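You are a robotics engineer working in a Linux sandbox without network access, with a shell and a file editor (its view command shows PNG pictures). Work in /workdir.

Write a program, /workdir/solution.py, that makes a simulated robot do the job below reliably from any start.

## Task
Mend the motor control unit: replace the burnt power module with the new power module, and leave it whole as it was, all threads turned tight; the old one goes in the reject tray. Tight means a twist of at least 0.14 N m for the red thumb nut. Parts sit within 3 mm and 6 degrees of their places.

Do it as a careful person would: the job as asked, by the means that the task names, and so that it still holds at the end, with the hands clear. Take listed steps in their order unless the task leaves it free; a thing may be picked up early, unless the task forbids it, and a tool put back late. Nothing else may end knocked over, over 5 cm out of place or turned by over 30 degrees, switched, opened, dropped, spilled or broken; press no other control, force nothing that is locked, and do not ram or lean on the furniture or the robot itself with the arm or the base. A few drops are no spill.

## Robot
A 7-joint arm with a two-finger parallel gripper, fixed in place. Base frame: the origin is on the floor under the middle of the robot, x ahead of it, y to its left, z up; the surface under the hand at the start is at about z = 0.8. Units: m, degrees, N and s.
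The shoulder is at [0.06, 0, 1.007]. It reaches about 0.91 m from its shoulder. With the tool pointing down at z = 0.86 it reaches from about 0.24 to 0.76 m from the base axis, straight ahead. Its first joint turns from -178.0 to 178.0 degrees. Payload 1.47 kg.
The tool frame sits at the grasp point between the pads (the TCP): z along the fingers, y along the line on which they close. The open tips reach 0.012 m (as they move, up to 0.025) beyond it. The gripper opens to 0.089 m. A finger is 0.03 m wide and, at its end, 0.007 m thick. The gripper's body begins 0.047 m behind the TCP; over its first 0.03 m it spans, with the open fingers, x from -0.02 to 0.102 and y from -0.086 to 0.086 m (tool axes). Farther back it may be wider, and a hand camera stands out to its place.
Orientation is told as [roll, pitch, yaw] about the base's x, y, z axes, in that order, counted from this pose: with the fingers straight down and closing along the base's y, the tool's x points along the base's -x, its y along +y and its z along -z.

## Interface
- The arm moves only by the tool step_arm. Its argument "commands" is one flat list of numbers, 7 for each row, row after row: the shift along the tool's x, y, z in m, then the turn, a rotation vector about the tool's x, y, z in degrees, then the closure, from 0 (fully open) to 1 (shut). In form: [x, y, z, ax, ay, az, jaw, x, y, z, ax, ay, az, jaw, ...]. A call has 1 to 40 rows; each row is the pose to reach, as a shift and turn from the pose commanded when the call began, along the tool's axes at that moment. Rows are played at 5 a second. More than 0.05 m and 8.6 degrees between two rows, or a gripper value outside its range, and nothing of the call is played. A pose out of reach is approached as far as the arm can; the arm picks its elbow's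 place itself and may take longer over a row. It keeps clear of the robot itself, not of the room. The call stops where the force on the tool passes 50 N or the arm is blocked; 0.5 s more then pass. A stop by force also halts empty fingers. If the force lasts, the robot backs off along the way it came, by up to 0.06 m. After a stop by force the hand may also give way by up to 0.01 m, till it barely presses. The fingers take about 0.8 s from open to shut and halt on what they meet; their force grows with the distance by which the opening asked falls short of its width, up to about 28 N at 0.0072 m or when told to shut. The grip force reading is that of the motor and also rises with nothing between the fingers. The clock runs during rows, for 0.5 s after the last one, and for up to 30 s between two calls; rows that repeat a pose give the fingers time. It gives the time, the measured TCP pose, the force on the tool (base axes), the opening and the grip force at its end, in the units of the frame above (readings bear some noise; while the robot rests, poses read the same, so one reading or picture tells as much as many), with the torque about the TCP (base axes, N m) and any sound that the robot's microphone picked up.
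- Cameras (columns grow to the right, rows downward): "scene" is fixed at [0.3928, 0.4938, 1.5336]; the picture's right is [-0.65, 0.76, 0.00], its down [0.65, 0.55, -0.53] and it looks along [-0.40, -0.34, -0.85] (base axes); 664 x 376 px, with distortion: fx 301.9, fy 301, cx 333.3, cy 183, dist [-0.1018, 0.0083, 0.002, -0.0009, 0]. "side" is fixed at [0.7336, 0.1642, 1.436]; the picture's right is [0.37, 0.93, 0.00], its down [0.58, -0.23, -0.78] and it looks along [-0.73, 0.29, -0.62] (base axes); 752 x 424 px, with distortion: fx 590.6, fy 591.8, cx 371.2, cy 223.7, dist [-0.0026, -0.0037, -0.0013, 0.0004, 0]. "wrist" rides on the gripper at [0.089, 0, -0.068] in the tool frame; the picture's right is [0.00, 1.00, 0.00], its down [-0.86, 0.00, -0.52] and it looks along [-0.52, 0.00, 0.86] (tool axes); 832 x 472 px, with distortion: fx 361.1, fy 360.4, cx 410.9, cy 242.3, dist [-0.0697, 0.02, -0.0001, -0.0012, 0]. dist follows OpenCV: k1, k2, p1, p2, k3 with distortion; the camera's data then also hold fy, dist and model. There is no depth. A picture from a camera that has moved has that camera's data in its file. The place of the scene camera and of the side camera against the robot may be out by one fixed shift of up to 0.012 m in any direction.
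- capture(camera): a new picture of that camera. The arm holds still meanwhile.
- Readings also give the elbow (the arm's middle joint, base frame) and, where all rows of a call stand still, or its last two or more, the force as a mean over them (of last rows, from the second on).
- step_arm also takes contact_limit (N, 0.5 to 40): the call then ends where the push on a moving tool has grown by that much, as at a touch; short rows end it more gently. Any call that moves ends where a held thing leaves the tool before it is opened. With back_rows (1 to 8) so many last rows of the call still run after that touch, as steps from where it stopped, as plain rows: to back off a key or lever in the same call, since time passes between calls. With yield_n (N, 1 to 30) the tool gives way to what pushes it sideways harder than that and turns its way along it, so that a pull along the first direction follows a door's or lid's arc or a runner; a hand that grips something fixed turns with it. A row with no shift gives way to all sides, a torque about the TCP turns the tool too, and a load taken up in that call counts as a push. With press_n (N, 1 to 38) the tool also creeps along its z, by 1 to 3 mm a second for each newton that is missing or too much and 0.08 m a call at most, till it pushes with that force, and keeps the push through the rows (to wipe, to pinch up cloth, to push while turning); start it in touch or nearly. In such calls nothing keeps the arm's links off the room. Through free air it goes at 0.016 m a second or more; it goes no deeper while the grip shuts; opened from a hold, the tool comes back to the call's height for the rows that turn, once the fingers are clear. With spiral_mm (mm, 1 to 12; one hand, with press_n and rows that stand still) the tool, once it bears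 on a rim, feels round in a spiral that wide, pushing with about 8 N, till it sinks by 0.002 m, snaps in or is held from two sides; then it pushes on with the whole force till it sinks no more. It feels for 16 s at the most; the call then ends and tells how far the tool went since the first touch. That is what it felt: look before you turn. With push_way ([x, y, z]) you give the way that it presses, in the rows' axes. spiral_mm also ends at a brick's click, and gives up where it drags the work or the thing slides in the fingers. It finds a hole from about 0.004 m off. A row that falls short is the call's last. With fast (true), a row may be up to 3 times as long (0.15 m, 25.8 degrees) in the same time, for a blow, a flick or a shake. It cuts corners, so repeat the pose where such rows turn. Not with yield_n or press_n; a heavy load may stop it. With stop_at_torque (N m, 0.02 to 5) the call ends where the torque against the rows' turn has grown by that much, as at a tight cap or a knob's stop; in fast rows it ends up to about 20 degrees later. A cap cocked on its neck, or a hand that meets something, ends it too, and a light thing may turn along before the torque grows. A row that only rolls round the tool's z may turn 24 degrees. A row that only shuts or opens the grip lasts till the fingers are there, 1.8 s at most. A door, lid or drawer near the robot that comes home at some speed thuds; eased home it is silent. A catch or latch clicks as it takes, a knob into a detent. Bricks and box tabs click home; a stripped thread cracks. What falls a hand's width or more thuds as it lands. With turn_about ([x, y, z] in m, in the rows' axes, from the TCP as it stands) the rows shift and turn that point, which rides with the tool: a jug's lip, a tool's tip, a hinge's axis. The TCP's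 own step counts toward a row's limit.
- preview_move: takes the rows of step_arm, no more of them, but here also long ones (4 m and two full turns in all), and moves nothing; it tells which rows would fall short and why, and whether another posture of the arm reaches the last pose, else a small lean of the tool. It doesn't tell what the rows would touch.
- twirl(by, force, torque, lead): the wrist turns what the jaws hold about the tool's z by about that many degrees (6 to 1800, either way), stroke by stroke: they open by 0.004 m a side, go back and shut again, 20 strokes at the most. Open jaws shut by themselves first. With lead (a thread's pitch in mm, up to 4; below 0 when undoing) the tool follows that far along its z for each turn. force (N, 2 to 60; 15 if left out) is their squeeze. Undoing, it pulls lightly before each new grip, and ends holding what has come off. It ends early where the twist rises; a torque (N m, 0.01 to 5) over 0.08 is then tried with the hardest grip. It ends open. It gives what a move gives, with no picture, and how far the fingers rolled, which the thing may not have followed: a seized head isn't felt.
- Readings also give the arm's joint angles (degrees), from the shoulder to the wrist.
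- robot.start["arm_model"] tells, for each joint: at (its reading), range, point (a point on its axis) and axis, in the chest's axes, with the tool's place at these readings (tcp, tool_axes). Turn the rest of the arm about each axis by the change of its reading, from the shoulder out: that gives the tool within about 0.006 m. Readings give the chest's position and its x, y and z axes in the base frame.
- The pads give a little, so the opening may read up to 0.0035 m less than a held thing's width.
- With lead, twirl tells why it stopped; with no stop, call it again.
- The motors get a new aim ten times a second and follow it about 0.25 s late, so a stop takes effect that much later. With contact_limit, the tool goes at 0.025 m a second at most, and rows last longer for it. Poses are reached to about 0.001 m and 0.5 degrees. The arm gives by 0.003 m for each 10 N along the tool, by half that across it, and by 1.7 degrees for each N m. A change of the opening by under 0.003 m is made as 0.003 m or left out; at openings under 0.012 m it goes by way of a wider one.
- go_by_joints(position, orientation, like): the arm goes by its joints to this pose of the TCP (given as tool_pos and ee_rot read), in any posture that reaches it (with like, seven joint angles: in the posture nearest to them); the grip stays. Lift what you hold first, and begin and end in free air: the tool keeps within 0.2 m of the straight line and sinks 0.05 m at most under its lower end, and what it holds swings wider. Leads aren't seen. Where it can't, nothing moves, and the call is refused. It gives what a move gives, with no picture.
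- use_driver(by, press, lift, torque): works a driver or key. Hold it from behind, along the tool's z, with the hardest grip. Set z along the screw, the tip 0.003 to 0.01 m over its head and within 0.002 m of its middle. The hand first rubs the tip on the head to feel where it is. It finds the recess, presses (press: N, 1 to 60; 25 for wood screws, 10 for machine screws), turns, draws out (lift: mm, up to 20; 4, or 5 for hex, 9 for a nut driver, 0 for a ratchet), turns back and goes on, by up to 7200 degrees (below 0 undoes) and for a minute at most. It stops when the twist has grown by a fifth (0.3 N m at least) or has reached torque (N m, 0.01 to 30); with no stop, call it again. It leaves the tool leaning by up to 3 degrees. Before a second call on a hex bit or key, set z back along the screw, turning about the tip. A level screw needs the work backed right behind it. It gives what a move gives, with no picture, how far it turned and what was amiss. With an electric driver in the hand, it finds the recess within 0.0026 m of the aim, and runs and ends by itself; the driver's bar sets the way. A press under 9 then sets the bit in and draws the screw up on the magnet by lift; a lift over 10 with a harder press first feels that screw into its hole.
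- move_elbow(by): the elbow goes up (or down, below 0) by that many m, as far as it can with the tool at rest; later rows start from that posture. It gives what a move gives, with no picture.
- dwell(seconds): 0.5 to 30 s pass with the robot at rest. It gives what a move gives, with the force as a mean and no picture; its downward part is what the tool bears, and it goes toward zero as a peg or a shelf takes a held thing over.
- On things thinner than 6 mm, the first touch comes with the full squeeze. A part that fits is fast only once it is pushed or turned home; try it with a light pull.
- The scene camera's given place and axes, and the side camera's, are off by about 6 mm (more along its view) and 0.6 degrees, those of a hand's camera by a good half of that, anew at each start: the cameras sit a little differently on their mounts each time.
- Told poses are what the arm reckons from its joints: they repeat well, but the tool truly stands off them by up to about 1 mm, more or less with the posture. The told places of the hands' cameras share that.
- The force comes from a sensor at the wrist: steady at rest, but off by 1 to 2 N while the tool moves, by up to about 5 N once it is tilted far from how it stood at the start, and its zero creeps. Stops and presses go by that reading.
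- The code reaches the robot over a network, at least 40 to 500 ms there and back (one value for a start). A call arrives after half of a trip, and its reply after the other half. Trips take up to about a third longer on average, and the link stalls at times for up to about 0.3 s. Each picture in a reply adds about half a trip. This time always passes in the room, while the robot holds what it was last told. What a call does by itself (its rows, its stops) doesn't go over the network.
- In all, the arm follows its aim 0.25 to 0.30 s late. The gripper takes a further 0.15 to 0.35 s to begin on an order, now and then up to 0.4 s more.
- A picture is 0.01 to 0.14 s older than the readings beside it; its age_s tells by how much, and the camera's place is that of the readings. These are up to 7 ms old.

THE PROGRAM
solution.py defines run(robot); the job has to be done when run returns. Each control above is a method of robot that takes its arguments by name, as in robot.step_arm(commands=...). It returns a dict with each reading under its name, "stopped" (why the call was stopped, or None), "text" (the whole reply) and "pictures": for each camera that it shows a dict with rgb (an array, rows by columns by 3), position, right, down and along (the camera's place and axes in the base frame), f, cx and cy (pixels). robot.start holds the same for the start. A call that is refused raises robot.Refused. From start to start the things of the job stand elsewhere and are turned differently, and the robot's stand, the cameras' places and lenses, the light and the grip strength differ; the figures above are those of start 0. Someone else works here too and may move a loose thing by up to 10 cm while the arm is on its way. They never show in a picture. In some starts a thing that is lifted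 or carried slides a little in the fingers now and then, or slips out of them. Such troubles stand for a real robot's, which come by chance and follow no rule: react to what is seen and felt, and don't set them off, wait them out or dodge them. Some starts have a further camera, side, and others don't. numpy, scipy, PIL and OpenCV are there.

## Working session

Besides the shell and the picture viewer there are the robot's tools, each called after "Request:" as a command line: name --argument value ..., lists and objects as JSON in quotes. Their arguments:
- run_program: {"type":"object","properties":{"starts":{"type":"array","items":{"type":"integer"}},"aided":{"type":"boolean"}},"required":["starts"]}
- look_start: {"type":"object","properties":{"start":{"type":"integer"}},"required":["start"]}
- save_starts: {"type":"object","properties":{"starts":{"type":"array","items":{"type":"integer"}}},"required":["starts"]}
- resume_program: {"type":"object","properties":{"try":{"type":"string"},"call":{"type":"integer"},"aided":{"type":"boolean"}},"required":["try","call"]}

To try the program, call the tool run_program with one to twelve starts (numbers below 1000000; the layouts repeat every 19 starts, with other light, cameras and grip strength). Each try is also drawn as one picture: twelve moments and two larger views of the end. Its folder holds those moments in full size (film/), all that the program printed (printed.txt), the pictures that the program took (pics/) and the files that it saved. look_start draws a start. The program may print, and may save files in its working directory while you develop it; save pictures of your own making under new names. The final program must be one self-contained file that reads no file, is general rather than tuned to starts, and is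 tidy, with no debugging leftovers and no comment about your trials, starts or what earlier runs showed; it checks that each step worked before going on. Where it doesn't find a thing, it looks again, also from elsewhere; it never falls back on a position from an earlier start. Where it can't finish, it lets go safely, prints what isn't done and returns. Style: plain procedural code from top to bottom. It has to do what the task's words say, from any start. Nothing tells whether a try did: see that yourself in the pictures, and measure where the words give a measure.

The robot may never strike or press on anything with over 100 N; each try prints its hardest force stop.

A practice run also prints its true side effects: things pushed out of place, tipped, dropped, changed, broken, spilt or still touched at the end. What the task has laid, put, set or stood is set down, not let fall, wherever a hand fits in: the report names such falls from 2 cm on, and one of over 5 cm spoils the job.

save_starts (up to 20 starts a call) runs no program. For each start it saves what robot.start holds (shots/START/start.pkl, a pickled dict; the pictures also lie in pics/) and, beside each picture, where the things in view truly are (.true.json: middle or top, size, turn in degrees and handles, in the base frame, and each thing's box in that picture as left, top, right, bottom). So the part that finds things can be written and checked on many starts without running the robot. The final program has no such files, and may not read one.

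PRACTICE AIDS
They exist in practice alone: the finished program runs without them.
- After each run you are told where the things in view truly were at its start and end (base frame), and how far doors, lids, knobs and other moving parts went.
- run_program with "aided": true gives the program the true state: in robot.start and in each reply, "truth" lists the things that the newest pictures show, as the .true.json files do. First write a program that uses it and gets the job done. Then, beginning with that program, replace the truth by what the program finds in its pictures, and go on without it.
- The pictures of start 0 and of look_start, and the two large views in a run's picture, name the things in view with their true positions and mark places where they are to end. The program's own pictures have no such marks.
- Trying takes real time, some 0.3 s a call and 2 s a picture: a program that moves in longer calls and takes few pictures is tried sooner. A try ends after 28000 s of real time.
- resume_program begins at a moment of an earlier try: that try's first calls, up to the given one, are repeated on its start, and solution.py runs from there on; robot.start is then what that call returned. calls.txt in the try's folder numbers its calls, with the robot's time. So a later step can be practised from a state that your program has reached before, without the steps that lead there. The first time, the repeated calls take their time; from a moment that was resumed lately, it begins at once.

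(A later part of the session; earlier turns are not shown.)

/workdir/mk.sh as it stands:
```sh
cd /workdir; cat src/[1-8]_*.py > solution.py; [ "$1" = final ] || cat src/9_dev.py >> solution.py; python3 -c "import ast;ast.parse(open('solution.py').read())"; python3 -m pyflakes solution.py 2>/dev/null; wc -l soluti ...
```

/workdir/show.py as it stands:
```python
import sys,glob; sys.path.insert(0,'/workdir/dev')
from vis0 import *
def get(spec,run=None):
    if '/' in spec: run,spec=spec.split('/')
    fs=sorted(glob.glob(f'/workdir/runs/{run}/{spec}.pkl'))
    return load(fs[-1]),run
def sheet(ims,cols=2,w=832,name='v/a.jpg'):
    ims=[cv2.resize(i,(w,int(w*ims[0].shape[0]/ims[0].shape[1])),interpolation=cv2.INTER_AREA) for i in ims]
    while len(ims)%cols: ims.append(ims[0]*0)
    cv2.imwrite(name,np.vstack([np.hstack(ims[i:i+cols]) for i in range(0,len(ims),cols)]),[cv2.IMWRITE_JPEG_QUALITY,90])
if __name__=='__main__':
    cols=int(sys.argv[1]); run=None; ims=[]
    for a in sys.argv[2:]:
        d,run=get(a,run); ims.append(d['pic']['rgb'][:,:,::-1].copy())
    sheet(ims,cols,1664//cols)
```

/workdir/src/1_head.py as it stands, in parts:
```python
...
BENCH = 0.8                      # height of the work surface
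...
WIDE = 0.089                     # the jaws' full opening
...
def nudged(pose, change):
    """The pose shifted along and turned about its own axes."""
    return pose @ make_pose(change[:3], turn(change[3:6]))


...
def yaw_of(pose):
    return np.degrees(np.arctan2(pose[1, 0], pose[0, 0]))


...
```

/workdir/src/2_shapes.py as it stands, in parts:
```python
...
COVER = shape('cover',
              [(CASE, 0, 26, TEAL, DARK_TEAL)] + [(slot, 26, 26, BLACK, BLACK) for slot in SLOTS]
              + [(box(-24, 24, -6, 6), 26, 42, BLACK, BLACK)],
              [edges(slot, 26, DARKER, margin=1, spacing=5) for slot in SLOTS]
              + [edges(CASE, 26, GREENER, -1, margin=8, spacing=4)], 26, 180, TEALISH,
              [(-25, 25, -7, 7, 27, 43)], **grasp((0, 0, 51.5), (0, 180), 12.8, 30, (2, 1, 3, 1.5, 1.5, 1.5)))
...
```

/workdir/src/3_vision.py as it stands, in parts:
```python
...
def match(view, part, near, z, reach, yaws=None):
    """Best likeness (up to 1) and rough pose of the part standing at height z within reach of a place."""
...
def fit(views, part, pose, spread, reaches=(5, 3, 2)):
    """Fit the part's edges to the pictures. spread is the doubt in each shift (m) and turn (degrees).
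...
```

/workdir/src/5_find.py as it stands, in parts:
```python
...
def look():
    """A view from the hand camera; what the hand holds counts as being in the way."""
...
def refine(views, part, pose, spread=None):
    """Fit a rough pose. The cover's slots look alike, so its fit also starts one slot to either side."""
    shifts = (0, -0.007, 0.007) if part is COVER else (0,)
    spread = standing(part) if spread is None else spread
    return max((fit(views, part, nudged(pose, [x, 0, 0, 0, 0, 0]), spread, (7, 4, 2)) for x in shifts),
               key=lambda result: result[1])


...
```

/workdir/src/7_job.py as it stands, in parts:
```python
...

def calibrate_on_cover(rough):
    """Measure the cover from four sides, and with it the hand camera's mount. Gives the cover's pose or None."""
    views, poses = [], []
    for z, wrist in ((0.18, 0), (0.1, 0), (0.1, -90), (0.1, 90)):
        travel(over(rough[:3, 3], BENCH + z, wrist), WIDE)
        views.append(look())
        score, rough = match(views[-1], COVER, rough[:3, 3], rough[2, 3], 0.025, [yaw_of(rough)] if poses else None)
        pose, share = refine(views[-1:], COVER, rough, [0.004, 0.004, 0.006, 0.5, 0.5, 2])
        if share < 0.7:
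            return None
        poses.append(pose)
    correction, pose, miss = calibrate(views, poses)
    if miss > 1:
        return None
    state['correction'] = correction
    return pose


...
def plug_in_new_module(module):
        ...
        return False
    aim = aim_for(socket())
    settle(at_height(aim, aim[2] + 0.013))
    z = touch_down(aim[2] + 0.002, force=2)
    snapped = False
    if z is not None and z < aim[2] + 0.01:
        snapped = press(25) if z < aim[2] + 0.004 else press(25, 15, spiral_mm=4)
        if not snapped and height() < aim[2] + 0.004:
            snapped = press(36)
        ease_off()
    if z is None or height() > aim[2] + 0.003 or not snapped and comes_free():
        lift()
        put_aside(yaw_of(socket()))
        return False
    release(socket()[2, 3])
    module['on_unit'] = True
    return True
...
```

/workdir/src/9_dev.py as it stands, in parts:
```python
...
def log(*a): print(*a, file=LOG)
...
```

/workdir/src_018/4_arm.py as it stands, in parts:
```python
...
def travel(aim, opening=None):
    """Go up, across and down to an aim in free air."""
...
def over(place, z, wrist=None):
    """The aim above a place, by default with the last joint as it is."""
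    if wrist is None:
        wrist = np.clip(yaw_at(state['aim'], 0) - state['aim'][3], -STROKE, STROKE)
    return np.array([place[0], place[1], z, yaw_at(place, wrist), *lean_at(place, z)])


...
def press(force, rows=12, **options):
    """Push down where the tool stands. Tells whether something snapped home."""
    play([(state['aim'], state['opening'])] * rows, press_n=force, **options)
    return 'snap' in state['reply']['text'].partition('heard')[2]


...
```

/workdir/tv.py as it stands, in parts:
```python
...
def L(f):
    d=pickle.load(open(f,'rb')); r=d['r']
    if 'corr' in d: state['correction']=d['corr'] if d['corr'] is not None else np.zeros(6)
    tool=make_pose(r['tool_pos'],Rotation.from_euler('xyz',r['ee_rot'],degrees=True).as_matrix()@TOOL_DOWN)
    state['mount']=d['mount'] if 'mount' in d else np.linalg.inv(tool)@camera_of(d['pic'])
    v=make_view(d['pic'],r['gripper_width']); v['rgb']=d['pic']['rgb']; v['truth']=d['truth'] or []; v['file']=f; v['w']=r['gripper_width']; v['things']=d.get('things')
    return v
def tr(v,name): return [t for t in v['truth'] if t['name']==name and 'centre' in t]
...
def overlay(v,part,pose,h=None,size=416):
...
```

Request:
run_program --starts '[1,2,3,17,9,10,11,12]' --aided true

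```text
start 1: the program ran to its end; ended at 647 s after 352 calls; force stops 0; side effects: none; picture: runs/019_start1/film.png
truly, at the start (base frame, m): motor control unit middle [0.335, 0.527, 0.83], turned 20.0 degrees; control unit cover middle [0.335, 0.527, 0.847], turned 20.0 degrees; power module middle [0.425, 0.405, 0.812], turned -111.0 degrees; red thumb nut middle [0.283, 0.507, 0.858], turned 20.0 degrees; red thumb nut middle [0.386, 0.546, 0.858], turned 20.0 degrees; reject tray top [0.526, 0.51, 0.802], turned -4.0 degrees; reject tray middle [0.526, 0.51, 0.808], turned -4.0 degrees
truly, at the end (base frame, m): motor control unit middle [0.333, 0.526, 0.83], turned 20.0 degrees; control unit cover middle [0.334, 0.526, 0.847], turned 20.0 degrees; power module middle [0.326, 0.523, 0.828], turned 20.0 degrees; red thumb nut middle [0.282, 0.507, 0.858], turned 145.0 degrees; red thumb nut middle [0.385, 0.545, 0.858], turned -14.0 degrees; burnt power module middle [0.525, 0.509, 0.814], turned 5.0 degrees; reject tray top [0.526, 0.511, 0.802], turned -4.0 degrees; reject tray middle [0.526, 0.511, 0.808], turned -4.0 degrees; tested parts tray middle [0.21, 0.705, 0.808], turned 0.0 degrees; flux pen middle [0.271, 0.775, 0.806], turned -90.0 degrees; iron cord middle [0.522, 0.8, 0.808]; soldering iron middle [0.44, 0.873, 0.838], turned 0.0 degrees; soldering tile middle [0.27, 0.86, 0.803], turned 0.0 degrees; load switch board middle [0.27, 0.864, 0.808], turned 0.0 degrees; iron stand middle [0.44, 0.883, 0.824], turned 0.0 degrees; parts scale tare button middle [0.077, 0.713, 0.819], slid to -0.0 (shut 0.0, open 0.002)
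truly, parts that move: parts scale tare button slides from 0 (shut) to 2 (open) mm: -0 at the start, -0 to -0 on the way, -0 at the end
The unit is mended and closed.

start 2: the program ran to its end; ended at 610 s after 354 calls; force stops 0; side effects: none; picture: runs/019_start2/film.png
truly, at the start (base frame, m): motor control unit middle [0.285, 0.362, 0.83], turned 11.0 degrees; control unit cover middle [0.285, 0.362, 0.847], turned 11.0 degrees; power module middle [0.446, 0.449, 0.812], turned 136.0 degrees; red thumb nut middle [0.231, 0.352, 0.858], turned 11.0 degrees; red thumb nut middle [0.339, 0.373, 0.858], turned 11.0 degrees; reject tray top [0.325, 0.516, 0.802], turned 17.0 degrees; tested parts tray middle [0.16, 0.555, 0.808], turned 0.0 degrees; parts scale tare button middle [0.027, 0.563, 0.819], slid to -0.0 (shut 0.0, open 0.002); reject tray middle [0.325, 0.516, 0.808], turned 17.0 degrees; flux pen middle [0.221, 0.625, 0.806], turned -90.0 degrees; parts scale middle [-0.015, 0.625, 0.809], turned 0.0 degrees
truly, at the end (base frame, m): motor control unit middle [0.287, 0.363, 0.83], turned 11.0 degrees; control unit cover middle [0.288, 0.363, 0.847], turned 11.0 degrees; power module middle [0.28, 0.361, 0.828], turned 11.0 degrees; red thumb nut middle [0.233, 0.353, 0.858], turned 114.0 degrees; red thumb nut middle [0.341, 0.373, 0.858], turned 1.0 degrees; burnt power module middle [0.326, 0.515, 0.814], turned 13.0 degrees; reject tray top [0.325, 0.516, 0.802], turned 17.0 degrees; reject tray middle [0.325, 0.516, 0.808], turned 17.0 degrees; tested parts tray middle [0.16, 0.555, 0.808], turned 0.0 degrees; flux pen middle [0.221, 0.625, 0.806], turned -90.0 degrees; iron cord middle [0.472, 0.65,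 0.808]; soldering iron middle [0.39, 0.723, 0.838], turned 0.0 degrees; soldering tile middle [0.22, 0.71, 0.803], turned 0.0 degrees; parts scale tare button middle [0.027, 0.563, 0.819], slid to -0.0 (shut 0.0, open 0.002); load switch board middle [0.22, 0.714, 0.808], turned 0.0 degrees; iron stand middle [0.39, 0.733, 0.824], turned 0.0 degrees
truly, parts that move: parts scale tare button slides from 0 (shut) to 2 (open) mm: -0 at the start, -0 to -0 on the way, -0 at the end; solder reel turns from 0 (shut) to 360 (open) degrees: -0 at the start, -0 to -0 on the way, -0 at the end
The unit is mended and closed.

start 3: the program ran to its end; ended at 754 s after 353 calls; force stops 0; side effects: none; picture: runs/019_start3/film.png
truly, at the start (base frame, m): motor control unit middle [0.392, 0.344, 0.83], turned 38.0 degrees; control unit cover middle [0.392, 0.344, 0.847], turned 38.0 degrees; power module middle [0.557, 0.358, 0.812], turned -74.0 degrees; red thumb nut middle [0.349, 0.311, 0.858], turned 38.0 degrees; red thumb nut middle [0.436, 0.378, 0.858], turned 38.0 degrees; reject tray top [0.452, 0.508, 0.802], turned -15.0 degrees; tested parts tray middle [0.31, 0.555, 0.808], turned 0.0 degrees; reject tray middle [0.452, 0.508, 0.808], turned -15.0 degrees; parts scale tare button middle [0.177, 0.563, 0.819], slid to -0.0 (shut 0.0, open 0.002); flux pen middle [0.371, 0.625, 0.806], turned -90.0 degrees; parts scale middle [0.135, 0.625, 0.809], turned 0.0 degrees
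truly, at the end (base frame, m): motor control unit middle [0.392, 0.344, 0.83], turned 37.0 degrees; control unit cover middle [0.392, 0.345, 0.847], turned 37.0 degrees; power module middle [0.386, 0.34, 0.828], turned 37.0 degrees; red thumb nut middle [0.348, 0.311, 0.858], turned 152.0 degrees; red thumb nut middle [0.436, 0.378, 0.858], turned 147.0 degrees; burnt power module middle [0.451, 0.508, 0.814], turned 43.0 degrees; reject tray top [0.452, 0.508, 0.802], turned -15.0 degrees; reject tray middle [0.452, 0.508, 0.808], turned -15.0 degrees; tested parts tray middle [0.31, 0.555, 0.808], turned 0.0 degrees; flux pen middle [0.371, 0.625, 0.806], turned -90.0 degrees; parts scale tare button middle [0.177, 0.563, 0.819], slid to -0.0 (shut 0.0, open 0.002); soldering iron middle [0.54, 0.723, 0.838], turned 0.0 degrees; iron cord middle [0.622, 0.65, 0.808]; soldering tile middle [0.37, 0.71, 0.803], turned 0.0 degrees; load switch board middle [0.37, 0.714, 0.808], turned 0.0 degrees; iron stand middle [0.54, 0.733, 0.824], turned 0.0 degrees
truly, parts that move: parts scale tare button slides from 0 (shut) to 2 (open) mm: -0 at the start, -0 to -0 on the way, -0 at the end; solder reel turns from 0 (shut) to 360 (open) degrees: -0 at the start, -0 to -0 on the way, -0 at the end
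The unit is mended and closed.

start 17: the program ran to its end; ended at 648 s after 366 calls; force stops 0; side effects: none; picture: runs/019_start17/film.png
truly, at the start (base frame, m): motor control unit middle [0.363, 0.471, 0.83], turned 78.0 degrees; control unit cover middle [0.363, 0.471, 0.847], turned 78.0 degrees; power module middle [0.642, 0.404, 0.812], turned 116.0 degrees; red thumb nut middle [0.351, 0.418, 0.858], turned 78.0 degrees; red thumb nut middle [0.374, 0.525, 0.858], turned 78.0 degrees; reject tray top [0.454, 0.622, 0.802], turned -8.0 degrees
truly, at the end (base frame, m): motor control unit middle [0.363, 0.473, 0.83], turned 78.0 degrees; control unit cover middle [0.363, 0.474, 0.847], turned 78.0 degrees; power module middle [0.361, 0.465, 0.828], turned 78.0 degrees; red thumb nut middle [0.351, 0.419, 0.858], turned 61.0 degrees; red thumb nut middle [0.374, 0.527, 0.858], turned 27.0 degrees; burnt power module middle [0.45, 0.614, 0.814], turned 80.0 degrees; reject tray top [0.454, 0.622, 0.802], turned -8.0 degrees; reject tray middle [0.454, 0.622, 0.808], turned -8.0 degrees; tested parts tray middle [0.31, 0.655, 0.808], turned 0.0 degrees; flux pen middle [0.371, 0.725, 0.806], turned -90.0 degrees; parts scale tare button middle [0.177, 0.663, 0.819], slid to -0.0 (shut 0.0, open 0.002); soldering tile middle [0.37, 0.81, 0.803], turned 0.0 degrees; load switch board middle [0.37, 0.814, 0.808], turned 0.0 degrees; soldering iron middle [0.54, 0.823, 0.838], turned 0.0 degrees; parts scale middle [0.135, 0.725, 0.809], turned 0.0 degrees; iron cord middle [0.622, 0.75, 0.808]
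truly, parts that move: parts scale tare button slides from 0 (shut) to 2 (open) mm: -0 at the start, -0 to -0 on the way, -0 at the end; solder reel turns from 0 (shut) to 360 (open) degrees: -0 at the start, -0 to -0 on the way, -0 at the end
The unit is mended and closed.

start 9: the program ran to its end; ended at 719 s after 371 calls; force stops 0; side effects: none; picture: runs/019_start9/film.png
truly, at the start (base frame, m): motor control unit middle [0.212, 0.422, 0.83], turned -62.0 degrees; control unit cover middle [0.212, 0.422, 0.847], turned -62.0 degrees; power module middle [0.475, 0.387, 0.812], turned -5.0 degrees; red thumb nut middle [0.186, 0.471, 0.858], turned -62.0 degrees; red thumb nut middle [0.238, 0.374, 0.858], turned -62.0 degrees; reject tray top [0.313, 0.584, 0.802], turned -16.0 degrees; reject tray middle [0.313, 0.584, 0.808], turned -16.0 degrees; tested parts tray middle [0.16, 0.605, 0.808], turned 0.0 degrees; flux pen middle [0.221, 0.675, 0.806], turned -90.0 degrees; iron cord middle [0.472, 0.7, 0.808]; soldering iron middle [0.39, 0.773, 0.838], turned 0.0 degrees
truly, at the end (base frame, m): motor control unit middle [0.211, 0.421, 0.83], turned -62.0 degrees; control unit cover middle [0.21, 0.421, 0.847], turned -62.0 degrees; power module middle [0.207, 0.428, 0.828], turned -62.0 degrees; red thumb nut middle [0.185, 0.47, 0.858], turned -79.0 degrees; red thumb nut middle [0.237, 0.373, 0.858], turned 29.0 degrees; burnt power module middle [0.312, 0.584, 0.814], turned -65.0 degrees; reject tray top [0.313, 0.584, 0.802], turned -16.0 degrees; tested parts tray middle [0.16, 0.605, 0.808], turned 0.0 degrees; reject tray middle [0.313, 0.584, 0.808], turned -16.0 degrees; parts scale tare button middle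 [0.027, 0.613, 0.819], slid to -0.0 (shut 0.0, open 0.002); flux pen middle [0.221, 0.675, 0.806], turned -90.0 degrees; parts scale middle [-0.015, 0.675, 0.809], turned 0.0 degrees; soldering tile middle [0.22, 0.76, 0.803], turned 0.0 degrees; load switch board middle [0.22, 0.764, 0.808], turned 0.0 degrees; soldering iron middle [0.39, 0.773, 0.838], turned 0.0 degrees; iron cord middle [0.472, 0.7, 0.808]
truly, parts that move: parts scale tare button slides from 0 (shut) to 2 (open) mm: -0 at the start, -0 to -0 on the way, -0 at the end
The unit is mended and closed.

start 10: the program ran to its end; ended at 722 s after 406 calls; force stops 0; side effects: none; picture: runs/019_start10/film.png
truly, at the start (base frame, m): motor control unit middle [0.248, 0.33, 0.83], turned -11.0 degrees; control unit cover middle [0.248, 0.33, 0.847], turned -11.0 degrees; power module middle [0.383, 0.28, 0.812], turned 172.0 degrees; red thumb nut middle [0.194, 0.34, 0.858], turned -11.0 degrees; red thumb nut middle [0.302, 0.319, 0.858], turned -11.0 degrees; reject tray top [0.491, 0.368, 0.802], turned 21.0 degrees; parts scale tare button middle [0.077, 0.563, 0.819], slid to -0.0 (shut 0.0, open 0.002); parts scale middle [0.035, 0.625, 0.809], turned 0.0 degrees; tested parts tray middle [0.21, 0.555, 0.808], turned 0.0 degrees; flux pen middle [0.271, 0.625, 0.806], turned -90.0 degrees
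truly, at the end (base frame, m): motor control unit middle [0.246, 0.328, 0.83], turned -11.0 degrees; control unit cover middle [0.245, 0.328, 0.847], turned -11.0 degrees; power module middle [0.238, 0.33, 0.828], turned -12.0 degrees; red thumb nut middle [0.192, 0.339, 0.858], turned -31.0 degrees; red thumb nut middle [0.3, 0.318, 0.858], turned -30.0 degrees; burnt power module middle [0.489, 0.367, 0.814], turned -32.0 degrees; reject tray top [0.491, 0.368, 0.802], turned 21.0 degrees; tested parts tray middle [0.21, 0.555, 0.808], turned 0.0 degrees; parts scale tare button middle [0.077, 0.563, 0.819], slid to -0.0 (shut 0.0, open 0.002); flux pen middle [0.271, 0.625, 0.806], turned -90.0 degrees; reject tray middle [0.491, 0.368, 0.808], turned 21.0 degrees; parts scale middle [0.035, 0.625, 0.809], turned 0.0 degrees; soldering tile middle [0.27, 0.71, 0.803], turned 0.0 degrees; load switch board middle [0.27, 0.714, 0.808], turned 0.0 degrees
truly, parts that move: parts scale tare button slides from 0 (shut) to 2 (open) mm: -0 at the start, -0 to -0 on the way, -0 at the end; solder reel turns from 0 (shut) to 360 (open) degrees: -0 at the start, -0 to -0 on the way, -0 at the end
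The unit is mended and closed.

start 11: the program ran to its end; ended at 638 s after 361 calls; force stops 0; side effects: none; picture: runs/019_start11/film.png
truly, at the start (base frame, m): motor control unit middle [0.25, 0.547, 0.83], turned 17.0 degrees; control unit cover middle [0.25, 0.547, 0.847], turned 17.0 degrees; power module middle [0.298, 0.411, 0.812], turned 174.0 degrees; red thumb nut middle [0.198, 0.531, 0.858], turned 17.0 degrees; red thumb nut middle [0.303, 0.563, 0.858], turned 17.0 degrees; reject tray top [0.368, 0.705, 0.802], turned -6.0 degrees; parts scale tare button middle [0.077, 0.713, 0.819], slid to -0.0 (shut 0.0, open 0.002); parts scale middle [0.035, 0.775, 0.809], turned 0.0 degrees; mini speaker middle [-0.213, 0.775, 0.805], turned 5.0 degrees
truly, at the end (base frame, m): motor control unit middle [0.251, 0.545, 0.83], turned 17.0 degrees; control unit cover middle [0.252, 0.545, 0.847], turned 17.0 degrees; power module middle [0.244, 0.543, 0.828], turned 17.0 degrees; red thumb nut middle [0.199, 0.529, 0.858], turned -1.0 degrees; red thumb nut middle [0.304, 0.561, 0.858], turned 147.0 degrees; burnt power module middle [0.363, 0.707, 0.814], turned 10.0 degrees; reject tray top [0.368, 0.705, 0.802], turned -6.0 degrees; reject tray middle [0.368, 0.705, 0.808], turned -6.0 degrees; tested parts tray middle [0.21, 0.705, 0.808], turned 0.0 degrees; flux pen middle [0.271, 0.775, 0.806], turned -90.0 degrees; parts scale tare button middle [0.077, 0.713, 0.819], slid to -0.0 (shut 0.0, open 0.002); soldering tile middle [0.27, 0.86, 0.803], turned 0.0 degrees; soldering iron middle [0.44, 0.873, 0.838], turned 0.0 degrees; load switch board middle [0.27, 0.864, 0.808], turned 0.0 degrees; iron cord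 middle [0.522, 0.8, 0.808]; parts scale middle [0.035, 0.775, 0.809], turned 0.0 degrees
truly, parts that move: parts scale tare button slides from 0 (shut) to 2 (open) mm: -0 at the start, -0 to -0 on the way, -0 at the end; solder reel turns from 0 (shut) to 360 (open) degrees: -0 at the start, -0 to -0 on the way, -0 at the end
The unit is mended and closed.

start 12: the program ran to its end; ended at 711 s after 380 calls; force stops 0; side effects: none; picture: runs/019_start12/film.png
truly, at the start (base frame, m): motor control unit middle [0.43, 0.373, 0.83], turned -15.0 degrees; control unit cover middle [0.43, 0.373, 0.847], turned -15.0 degrees; power module middle [0.552, 0.357, 0.812], turned -73.0 degrees; red thumb nut middle [0.377, 0.387, 0.858], turned -15.0 degrees; red thumb nut middle [0.483, 0.359, 0.858], turned -15.0 degrees; reject tray top [0.395, 0.558, 0.802], turned 8.0 degrees; parts scale tare button middle [0.127, 0.613, 0.819], slid to -0.0 (shut 0.0, open 0.002); tested parts tray middle [0.26, 0.605, 0.808], turned 0.0 degrees; reject tray middle [0.395, 0.558, 0.808], turned 8.0 degrees; parts scale middle [0.085, 0.675, 0.809], turned 0.0 degrees; flux pen middle [0.321, 0.675, 0.806], turned -90.0 degrees; soldering tile middle [0.32, 0.76, 0.803], turned 0.0 degrees; load switch board middle [0.32, 0.764, 0.808], turned 0.0 degrees
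truly, at the end (base frame, m): motor control unit middle [0.429, 0.372, 0.83], turned -15.0 degrees; control unit cover middle [0.429, 0.371, 0.847], turned -15.0 degrees; power module middle [0.421, 0.374, 0.828], turned -15.0 degrees; red thumb nut middle [0.376, 0.386, 0.858], turned 90.0 degrees; red thumb nut middle [0.482, 0.358, 0.858], turned -31.0 degrees; burnt power module middle [0.394, 0.558, 0.814], turned -3.0 degrees; reject tray top [0.395, 0.558, 0.802], turned 8.0 degrees; reject tray middle [0.395, 0.558, 0.808], turned 8.0 degrees; tested parts tray middle [0.26, 0.605, 0.808], turned 0.0 degrees; flux pen middle [0.321, 0.675, 0.806], turned -90.0 degrees; parts scale tare button middle [0.127, 0.613, 0.819], slid to -0.0 (shut 0.0, open 0.002); iron cord middle [0.572, 0.7, 0.808]; soldering iron middle [0.49, 0.773, 0.838], turned 0.0 degrees; soldering tile middle [0.32, 0.76, 0.803], turned 0.0 degrees; load switch board middle [0.32, 0.764, 0.808], turned 0.0 degrees
truly, parts that move: parts scale tare button slides from 0 (shut) to 2 (open) mm: -0 at the start, -0 to -0 on the way, -0 at the end; solder reel turns from 0 (shut) to 360 (open) degrees: -0 at the start, -0 to -0 on the way, -0 at the end
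The unit is mended and closed.
```

```bash
cd /workdir && cat > ev.py <<'EOF'
import sys,glob,re
for d in sorted(sum((glob.glob(f'runs/{a}*') for a in sys.argv[1:]),[]), key=lambda s:(s[:8],int(s.split('start')[1]))):
    try: L=open(d+'/log.txt').read().split('\n')
    except: continue
    o=[];tw=[];cur=[];mx=0;n=0
    for l in L:
        m=re.match(r'\[(\d+)\]',l)
        if m: n=int(m.group(1))
        if 'EVENT' in l: o.append(f'{n}:'+l.replace('== EVENT','').replace('  * ','').strip())
        if 'feel_twist' in l: cur.append(re.search(r'Tz (\S+)',l).group(1).replace('0.','.'))
        if '* tighten' in l: tw.append(' '.join(cur)+' '+l.split()[-1]); cur=[]
        if '* unscrew' in l: o.append(l.split()[2][0]+l.split()[3])
        if '* recognise' in l and l.endswith('None'): o.append(f'{n}:no-'+l.split()[2])
        if '* slide' in l and float(l.split()[2])>1.2: o.append(f'{n}:slide'+l.split()[2])
        if 'regrip' in l and 'stopped' in l: o.append(f'{n}:regripstop')
        if 'heard' in l and not re.search('snap|pop',l): o.append(f'{n}:'+l[l.index('heard'):][:40])
        m=re.search(r' F (\S+) (\S+) (\S+)',l)
        if m:
            f=(float(m.group(1))**2+float(m.group(2))**2)**.5
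            if f>mx: mx=f;mxn=n
    print(d[5:],' | '.join(o),'|| tw',' / '.join(tw),'|| Flat %.0f@%d'%(mx,mxn))
EOF
python3 ev.py 019
```

```text
019_start1 Tz858.0 | Tz858.7 || tw .1 .24 .24 .22 .12 z851.7 / .14 .24 .18 .28 .2 z852.2 || Flat 12@205
019_start2 Tz858.0 | Tz858.6 || tw .17 .06 .12 .25 .18 .22 z852.2 / -.06 .25 .17 .19 .24 z852.2 || Flat 12@208
019_start3 Tz858.0 | Tz858.0 || tw .08 .08 .16 .27 .27 .27 z852.2 / .04 .26 .11 .22 .21 z851.6 || Flat 17@202
019_start9 Tz858.0 | Tz858.7 || tw -.02 .04 .17 .15 .11 .27 .19 .26 z852.2 / .15 .05 .21 .16 .22 .15 .14 .08 .25 .17 .13 .19 .15 .26 z852.2 || Flat 17@210
019_start10 15:again find_everything | 31:again find_everything | Tz858.6 | Tz858.6 || tw .17 .14 .14 .09 .1 .2 .2 .24 z851.9 / -.02 -.01 .13 .22 .19 .11 .24 z852.6 || Flat 16@249
019_start11 Tz858.7 | Tz858.0 || tw .19 .17 .14 .21 .27 z852.2 / .07 .22 .22 .18 .15 z852.2 || Flat 18@212
019_start12 Tz858.7 | Tz858.0 | 152:note_slip EVENT | 236:note_slip EVENT || tw .21 .14 .17 .18 .2 z852.2 / .2 .15 .1 .14 .18 .22 .12 .18 z852.2 || Flat 17@216
019_start17 Tz858.7 | Tz858.7 || tw .09 .24 .26 .21 .15 z851.5 / .0 .19 .14 .09 .22 .25 z852.1 || Flat 20@215
```

```bash
cd /workdir && sed -n '/^\[19[6-9]\]/,/^\[22[0-9]\]/p' runs/019_start1/log.txt | cut -c1-175 | head -26; echo; sed -n '/^\[211\]/,/^\[218\]/p' runs/019_start17/log.txt | cut -c1-175; echo; head -60 runs/019_start10/log.txt | grep -v travel | cut -c1-230
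```

```text
[196] take_hold<plug_in_new_module 353.7 (429.4 402.7 836.1) r 0.0 -0.2 158.8 F -0.1 -0.1 0.3 Tz 0.0 w 0.0355 j7 72.9
[197] set_jaws<take_hold 355.2 (429.3 402.7 836.2) r 0.0 -0.2 159.3 F -0.3 0.1 0.3 Tz 0.01 w 0.0219 j7 72.4
[198] PIC note_hold<take_hold
  * note_hold new module (-4.8 0.0 36.5) [1.0] (424.7 404.4 799.7) y-110.6 t0.2 ERR(-0.2 0.4 -0.1) y0 tt0
[199] lift<plug_in_new_module 357.3 (429.5 403.1 848.5) r -0.1 -0.1 159.3 F -0.3 -0.1 0.1 Tz 0.01 w 0.0219 j7 72.2
[200] lift<plug_in_new_module 359.2 (429.3 402.7 914.8) r 0.0 -0.2 159.3 F -0.5 -0.5 -0.3 Tz 0.01 w 0.0219 j7 71.1
[201] travel<plug_in_new_module 363.7 (324.4 527.4 915.4) r 0.0 0.0 -69.6 F -0.2 -0.3 -0.2 Tz 0.01 w 0.0219 j7 -35.7
[202] PIC plug_in_new_module<logged
  * slide 0.0 (-4.8 0.0 36.6) [1.0, 1.0, 0.0] (325.9 522.3 879.0) y20.6 t0.0 ERR(-0.1 -0.7 0.3) y1 tt0
  * recognise unit sc0.77 [0.95] (333.5 526.2 800.0) y20.6 t0.0 ERR(-0.5 0.2 -0.5) y1 tt0
[203] settle<plug_in_new_module 365.9 (324.1 527.7 864.3) r 0.0 0.0 -69.6 F -0.1 -0.3 0.3 Tz 0.01 w 0.0219 j7 -34.1
[204] touch_down<plug_in_new_module 368.2 (324.6 528.1 853.6) r 0.0 0.0 -69.6 F -0.3 -0.3 0.7 Tz 0.01 w 0.0219 j7 -33.8 stopped in row 8: TOUCH
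  * touch_down -0.5
[205] press<plug_in_new_module 371.3 (324.7 527.8 852.2) r 0.1 -0.2 -69.6 F -4.4 -11.5 24.5 Tz 0.0 w 0.0219 j7 -33.6 heard: snap
[206] ease_off<plug_in_new_module 372.8 (324.8 527.8 852.2) r 0.1 -0.1 -69.6 F -3.0 -6.9 13.6 Tz 0.0 w 0.0219 j7 -33.7
[207] ease_off<plug_in_new_module 374.1 (324.8 527.8 852.2) r 0.1 -0.1 -69.6 F -1.7 -3.5 6.9 Tz 0.0 w 0.0219 j7 -33.7
[208] ease_off<plug_in_new_module 375.3 (324.8 527.8 852.2) r 0.1 0.0 -69.6 F -0.9 -1.8 3.5 Tz 0.0 w 0.0219 j7 -33.7
[209] ease_off<plug_in_new_module 376.4 (324.8 527.8 852.2) r 0.1 0.0 -69.6 F -0.7 -1.1 2.6 Tz 0.01 w 0.0219 j7 -33.7
[210] set_jaws<let_go 377.7 (323.9 528.1 851.4) r 0.1 0.0 -69.6 F -0.2 -0.2 0.3 Tz 0.01 w 0.036 j7 -33.6
[211] let_go<release 379.0 (323.7 527.8 872.0) r 0.1 0.0 -69.6 F -0.4 -0.3 0.3 Tz 0.0 w 0.036 j7 -34.3
== STEP put_on_cover at call 211
[212] rise<travel 380.0 (324.4 527.0 904.4) r 0.1 0.0 -69.7 F -0.2 0.4 0.0 Tz 0.0 w 0.036 j7 -35.4
[213] travel<view_from_above 381.6 (333.4 526.0 910.0) r 0.1 0.0 -70.3 F -0.2 -0.2 0.0 Tz 0.0 w 0.0887 j7 -35.7
[214] PIC view_from_above<locate
  * recognise unit sc0.87 [0.95] (333.6 526.5 800.0) y20.6 t0.0 ERR(-0.4 0.5 -0.5) y1 tt0
[215] travel<view_from_above 384.1 (133.2 522.6 910.3) r 0.1 -0.1 -51.1 F 0.0 -0.2 -0.2 Tz 0.01 w 0.0887 j7 -35.8

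[211] settle<plug_in_new_module 366.3 (356.9 465.1 864.6) r 0.0 -0.3 168.2 F -0.2 -0.1 0.1 Tz 0.0 w 0.0221 j7 73.2
[212] touch_down<plug_in_new_module 368.1 (356.9 465.3 856.8) r 0.0 -0.3 168.2 F -0.5 0.0 0.3 Tz 0.0 w 0.0221 j7 73.4 stopped in row 6: TOUCH
[213] touch_down<plug_in_new_module 369.5 (356.9 465.1 853.5) r 0.0 -0.3 168.2 F -0.4 0.0 0.2 Tz 0.0 w 0.0221 j7 73.4 stopped in row 4: TOUCH
  * touch_down -0.0
[214] press<plug_in_new_module 372.5 (356.7 465.5 852.7) r 0.0 0.1 167.9 F -7.5 -10.9 24.3 Tz -0.15 w 0.0221 j7 74.1
[215] press<plug_in_new_module 375.6 (356.3 465.3 851.5) r 0.1 0.2 167.9 F -11.1 -16.3 35.5 Tz -0.05 w 0.0221 j7 74.3 heard: snap
[216] ease_off<plug_in_new_module 377.3 (356.4 465.2 851.5) r 0.0 0.1 167.9 F -5.9 -8.2 17.4 Tz -0.03 w 0.0221 j7 74.2
[217] ease_off<plug_in_new_module 378.5 (356.4 465.2 851.5) r 0.0 0.1 167.9 F -3.2 -3.9 8.6 Tz -0.01 w 0.0221 j7 74.1
[218] ease_off<plug_in_new_module 379.6 (356.4 465.2 851.5) r 0.0 0.1 167.9 F -1.6 -1.7 3.7 Tz -0.03 w 0.0221 j7 74.1

== STEP find_everything at call 0
[2] PIC survey<find_everything
[4] PIC survey<find_everything
[6] PIC survey<find_everything
  * guesses cover ['(241.8 326.1 826.0)', '(277.8 686.0 826.0)', '(194.4 322.1 826.0)', '(246.6 689.8 826.0)']
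  * guesses new module ['(379.8 275.9 800.0)', '(172.3 791.2 800.0)', '(142.3 807.3 800.0)']
  * guesses reject tray ['(489.7 364.7 800.0)']
[8] PIC calibrate_on_cover<find_everything
[11] PIC calibrate_on_cover<find_everything
[15] PIC calibrate_on_cover<find_everything
== EVENT again find_everything
== STEP find_everything at call 15
[18] PIC survey<find_everything
[20] PIC survey<find_everything
[22] PIC survey<find_everything
  * guesses cover ['(241.7 326.3 826.0)', '(277.6 685.9 826.0)', '(193.5 323.3 826.0)', '(246.0 690.1 826.0)']
  * guesses new module ['(379.7 276.3 800.0)', '(172.5 793.1 800.0)', '(142.3 808.0 800.0)']
  * guesses reject tray ['(489.8 365.0 800.0)']
[24] PIC calibrate_on_cover<find_everything
[27] PIC calibrate_on_cover<find_everything
[31] PIC calibrate_on_cover<find_everything
== EVENT again find_everything
== STEP find_everything at call 31
[34] PIC survey<find_everything
[36] PIC survey<find_everything
[38] PIC survey<find_everything
  * guesses cover ['(242.0 326.1 826.0)', '(194.4 322.2 826.0)', '(245.7 690.2 826.0)']
  * guesses new module ['(379.3 275.5 800.0)', '(171.6 791.4 800.0)', '(143.0 807.1 800.0)', '(-236.4 726.5 800.0)']
  * guesses reject tray ['(489.9 364.6 800.0)']
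[40] PIC calibrate_on_cover<find_everything
[43] PIC calibrate_on_cover<find_everything
```

```bash
cd /workdir && sed -n '/^\[147\]/,/^\[160\]/p' runs/019_start12/log.txt | cut -c1-175;  echo; sed -n '/^\[232\]/,/^\[243\]/p' runs/019_start12/log.txt | cut -c1-175
```

```text
[147] take_hold<take_off_cover 296.9 (428.6 372.4 877.6) r 0.2 0.0 165.1 F -0.2 0.2 0.6 Tz 0.01 w 0.0299 j7 64.2
[148] set_jaws<take_hold 298.3 (428.6 372.3 877.6) r 0.2 0.0 165.1 F -0.5 0.2 0.7 Tz 0.0 w 0.0133 j7 64.2
[149] PIC note_hold<take_hold
  * note_hold cover (0.6 -0.5 51.7) [1.0] (429.3 372.4 825.9) y164.8 t0.2 ERR(0.3 -0.5 -0.1) y-0 tt0
[150] comes_free<take_off_cover 300.9 (428.3 372.2 880.8) r 0.2 0.0 165.1 F -0.3 0.1 -0.5 Tz 0.01 w 0.0128 j7 64.2
  * comes_free True
[151] lift<take_off_cover 302.7 (428.7 372.6 893.6) r 0.2 0.0 165.1 F -0.3 0.2 0.3 Tz 0.0 w 0.0 j7 63.9 stopped in row 5: the held thing left the tool
[152] rise<note_slip 303.7 (428.6 372.7 904.5) r 0.2 -0.1 165.0 F -0.2 0.2 0.4 Tz 0.0 w 0.0 j7 63.7
  * note_slip EVENT
== STEP take_off_cover at call 152
[153] travel<view_from_above 305.0 (429.2 372.3 936.7) r -0.1 0.2 165.0 F 0.2 0.4 0.1 Tz 0.01 w 0.0853 j7 63.1
[154] PIC view_from_above<locate
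  * recognise cover sc0.95 [1.0, 0.86, 0.86] (428.8 372.0 826.0) y164.7 t0.0 ERR(-0.2 -1.0 0.0) y-0 tt0
[155] travel<take_hold 307.3 (428.5 371.7 912.3) r -0.1 0.1 164.7 F -0.4 0.2 0.2 Tz 0.0 w 0.0299 j7 63.8
[156] PIC take_hold<take_off_cover
  * recognise cover sc0.79 [1.0, 0.86, 0.93] (428.7 371.9 826.0) y164.7 t0.0 ERR(-0.3 -1.1 0.0) y-0 tt0
[157] settle<take_hold 309.1 (428.5 371.9 897.0) r 0.0 0.1 164.7 F -0.3 0.2 0.7 Tz 0.01 w 0.0299 j7 64.1
[158] take_hold<take_off_cover 310.9 (428.8 372.1 877.5) r -0.1 0.1 164.7 F -0.1 0.4 0.7 Tz 0.0 w 0.0299 j7 64.6
[159] set_jaws<take_hold 312.5 (428.6 372.0 877.3) r -0.1 0.1 164.7 F 0.1 0.3 0.9 Tz 0.01 w 0.0128 j7 64.6
[160] PIC note_hold<take_hold

[232] take_hold<put_on_cover 426.1 (250.2 435.4 851.8) r -0.2 0.2 -174.4 F -0.1 0.3 0.3 Tz 0.01 w 0.0299 j7 66.5
[233] set_jaws<take_hold 427.5 (250.2 435.3 852.0) r -0.2 0.2 -174.4 F 0.1 0.3 0.4 Tz 0.01 w 0.0128 j7 66.5
[234] PIC note_hold<take_hold
  * note_hold cover (-0.6 -0.3 51.7) [0.98] (249.7 435.7 800.3) y-174.8 t0.3 ERR(-0.3 -0.4 0.3) y-1 tt0
[235] lift<put_on_cover 429.8 (249.9 435.9 863.9) r -0.3 0.2 -174.4 F -0.3 0.2 -0.4 Tz 0.0 w 0.0128 j7 65.8
[236] lift<put_on_cover 431.4 (249.4 435.4 919.2) r -0.3 0.2 -174.4 F -0.3 -0.1 0.7 Tz 0.0 w 0.0 j7 62.9 stopped in row 5: the held thing left the tool
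  * note_slip EVENT
== STEP put_on_cover at call 236
[237] travel<view_from_above 433.4 (428.9 371.7 910.7) r 0.0 0.0 164.3 F -0.1 0.1 0.5 Tz 0.0 w 0.0887 j7 64.7
[238] PIC view_from_above<locate
  * recognise unit sc0.86 [0.99] (429.2 372.2 800.0) y-15.3 t0.0 ERR(-0.8 -0.8 -0.5) y-0 tt0
[239] travel<view_from_above 436.1 (247.6 435.2 911.1) r -0.2 0.2 -174.4 F -0.2 0.0 0.6 Tz 0.0 w 0.0887 j7 63.6
[240] PIC view_from_above<locate
  * recognise cover sc0.95 [0.24, 0.16, 0.16, 1.0, 0.86, 0.86] (249.6 426.0 800.0) y5.2 t0.0 ERR(-0.4 -1.0 0.0) y0 tt0
[241] travel<take_hold 438.3 (249.7 425.5 905.3) r -0.2 0.1 -174.8 F -0.2 0.0 0.5 Tz 0.0 w 0.0299 j7 62.6
[242] travel<take_hold 439.5 (249.4 425.4 885.9) r -0.2 0.1 -174.8 F -0.2 0.0 0.5 Tz 0.0 w 0.0299 j7 63.6
[243] PIC take_hold<put_on_cover
```

```bash
cd /workdir && grep calibrate runs/019_start10/log.txt | grep '\*' | cut -c1-600; cat > t12.py <<'EOF'
from tv import *
ims=[]
for f in ['p011','p015','p031']:
    v=L('runs/019_start10/'+f+'.pkl'); t=tr(v,'control unit cover')[0]
    sc,rough=match(v,COVER,np.array(t['centre'])+[0.003,0,0],0.826,0.025,[t['yaw']])
    for dx in (0,-.007,.007):
        p,sh=fit([v],COVER,nudged(rough,[dx,0,0,0,0,0]),[0.004, 0.004, 0.006, 0.5, 0.5, 2],(7,4,2)); print(f,round(sc,2),np.round((rough[:3,3]-t['centre'])*1e3,1),dx,round(sh,2),np.round((p[:3,3]-t['centre'])*1e3,1))
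    p,sh=refine([v],COVER,rough,[0.004, 0.004, 0.006, 0.5, 0.5, 2])
    ims.append(overlay(v,COVER,p,size=550))
sheet(ims,3,550)
EOF
python3 t12.py
```

```text
  * calibrate (-0.2 -2.1 8.5) [-0.05  0.13  0.11] med 0.15 (247.6 329.4 826.0) y168.6 t0.0 ERR(-0.4 -0.6 0.0) y-0 tt0 [0.98, 0.77, 0.77, 0.99, 0.78, 0.81, 0.39, 0.39, 0.33, 0.98, 0.77, 0.77, 0.99, 0.77, 0.81, 0.39, 0.39, 0.33, 0.98, 0.77, 0.77, 0.99, 0.77, 0.81, 0.97, 0.46, 0.86, 0.98, 0.86, 0.87]
p011 0.56 [ -2.2  -5.2 -21. ] 0 0.99 [  0.9   1.8 -12.7]
p011 0.56 [ -2.2  -5.2 -21. ] -0.007 0.81 [ -5.9   3.2 -12.7]
p011 0.56 [ -2.2  -5.2 -21. ] 0.007 0.78 [  7.8   0.4 -12.7]
p015 0.64 [  0.4  -1.3 -21. ] 0 0.97 [ -2.8   0.3 -12.8]
p015 0.64 [  0.4  -1.3 -21. ] -0.007 0.86 [ -9.7   1.7 -12.8]
p015 0.64 [  0.4  -1.3 -21. ] 0.007 0.4 [  3.3  -0.3 -15.2]
p031 0.65 [  0.4  -1.3 -21. ] 0 0.97 [ -2.9   0.3 -13. ]
p031 0.65 [  0.4  -1.3 -21. ] -0.007 0.86 [ -9.8   1.7 -13. ]
p031 0.65 [  0.4  -1.3 -21. ] 0.007 0.4 [  2.8   0.  -14.8]
```

View /workdir/v/a.jpg

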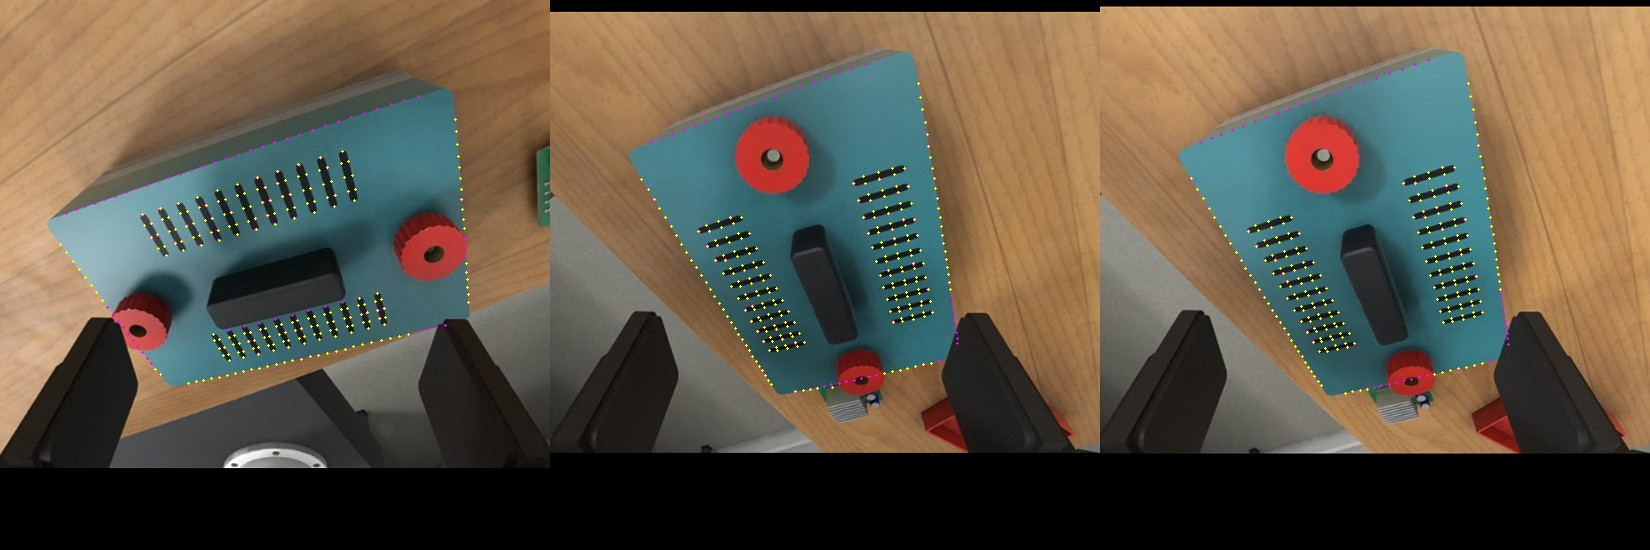

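```bash
cd /workdir && python3 - <<'EOF'
def sub(f, a, b):
    s=open(f).read(); assert s.count(a)==1, (f,a,s.count(a)); open(f,'w').write(s.replace(a,b))
sub('src/7_job.py','''def calibrate_on_cover(rough):
    """Measure the cover from four sides, and with it the hand camera's mount. Gives the cover's pose or None."""
    views, poses = [], []
    for z, wrist in ((0.18, 0), (0.1, 0), (0.1, -90), (0.1, 90)):
        travel(over(rough[:3, 3], BENCH + z, wrist), WIDE)
        views.append(look())
        score, rough = match(views[-1], COVER, rough[:3, 3], rough[2, 3], 0.025, [yaw_of(rough)] if poses else None)
        pose, share = refine(views[-1:], COVER, rough, [0.004, 0.004, 0.006, 0.5, 0.5, 2])
        if share < 0.7:
            return None
        poses.append(pose)
''','''def calibrate_on_cover(pose):
    """Measure the cover from four sides, and with it the hand camera's mount. Gives the cover's pose or None."""
    views, poses = [], []
    for z, wrist in ((0.18, 0), (0.1, 0), (0.1, -90), (0.1, 90)):
        travel(over(pose[:3, 3], BENCH + z, wrist), WIDE)
        views.append(look())
        rough = [match(views[-1], COVER, pose[:3, 3], pose[2, 3] + error, 0.025, [yaw_of(pose)] if poses else None)[1]
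                 for error in (0, -0.008, 0.008)]
        pose, share = max((refine(views[-1:], COVER, start, [0.004, 0.004, 0.006, 0.5, 0.5, 2]) for start in rough),
                          key=lambda result: result[1])
        if share < 0.7:
            return None
        poses.append(pose)
''')
sub('src/7_job.py','press(36)','press(38)')
EOF
bash mk.sh
```

```text
1386 solution.py
```

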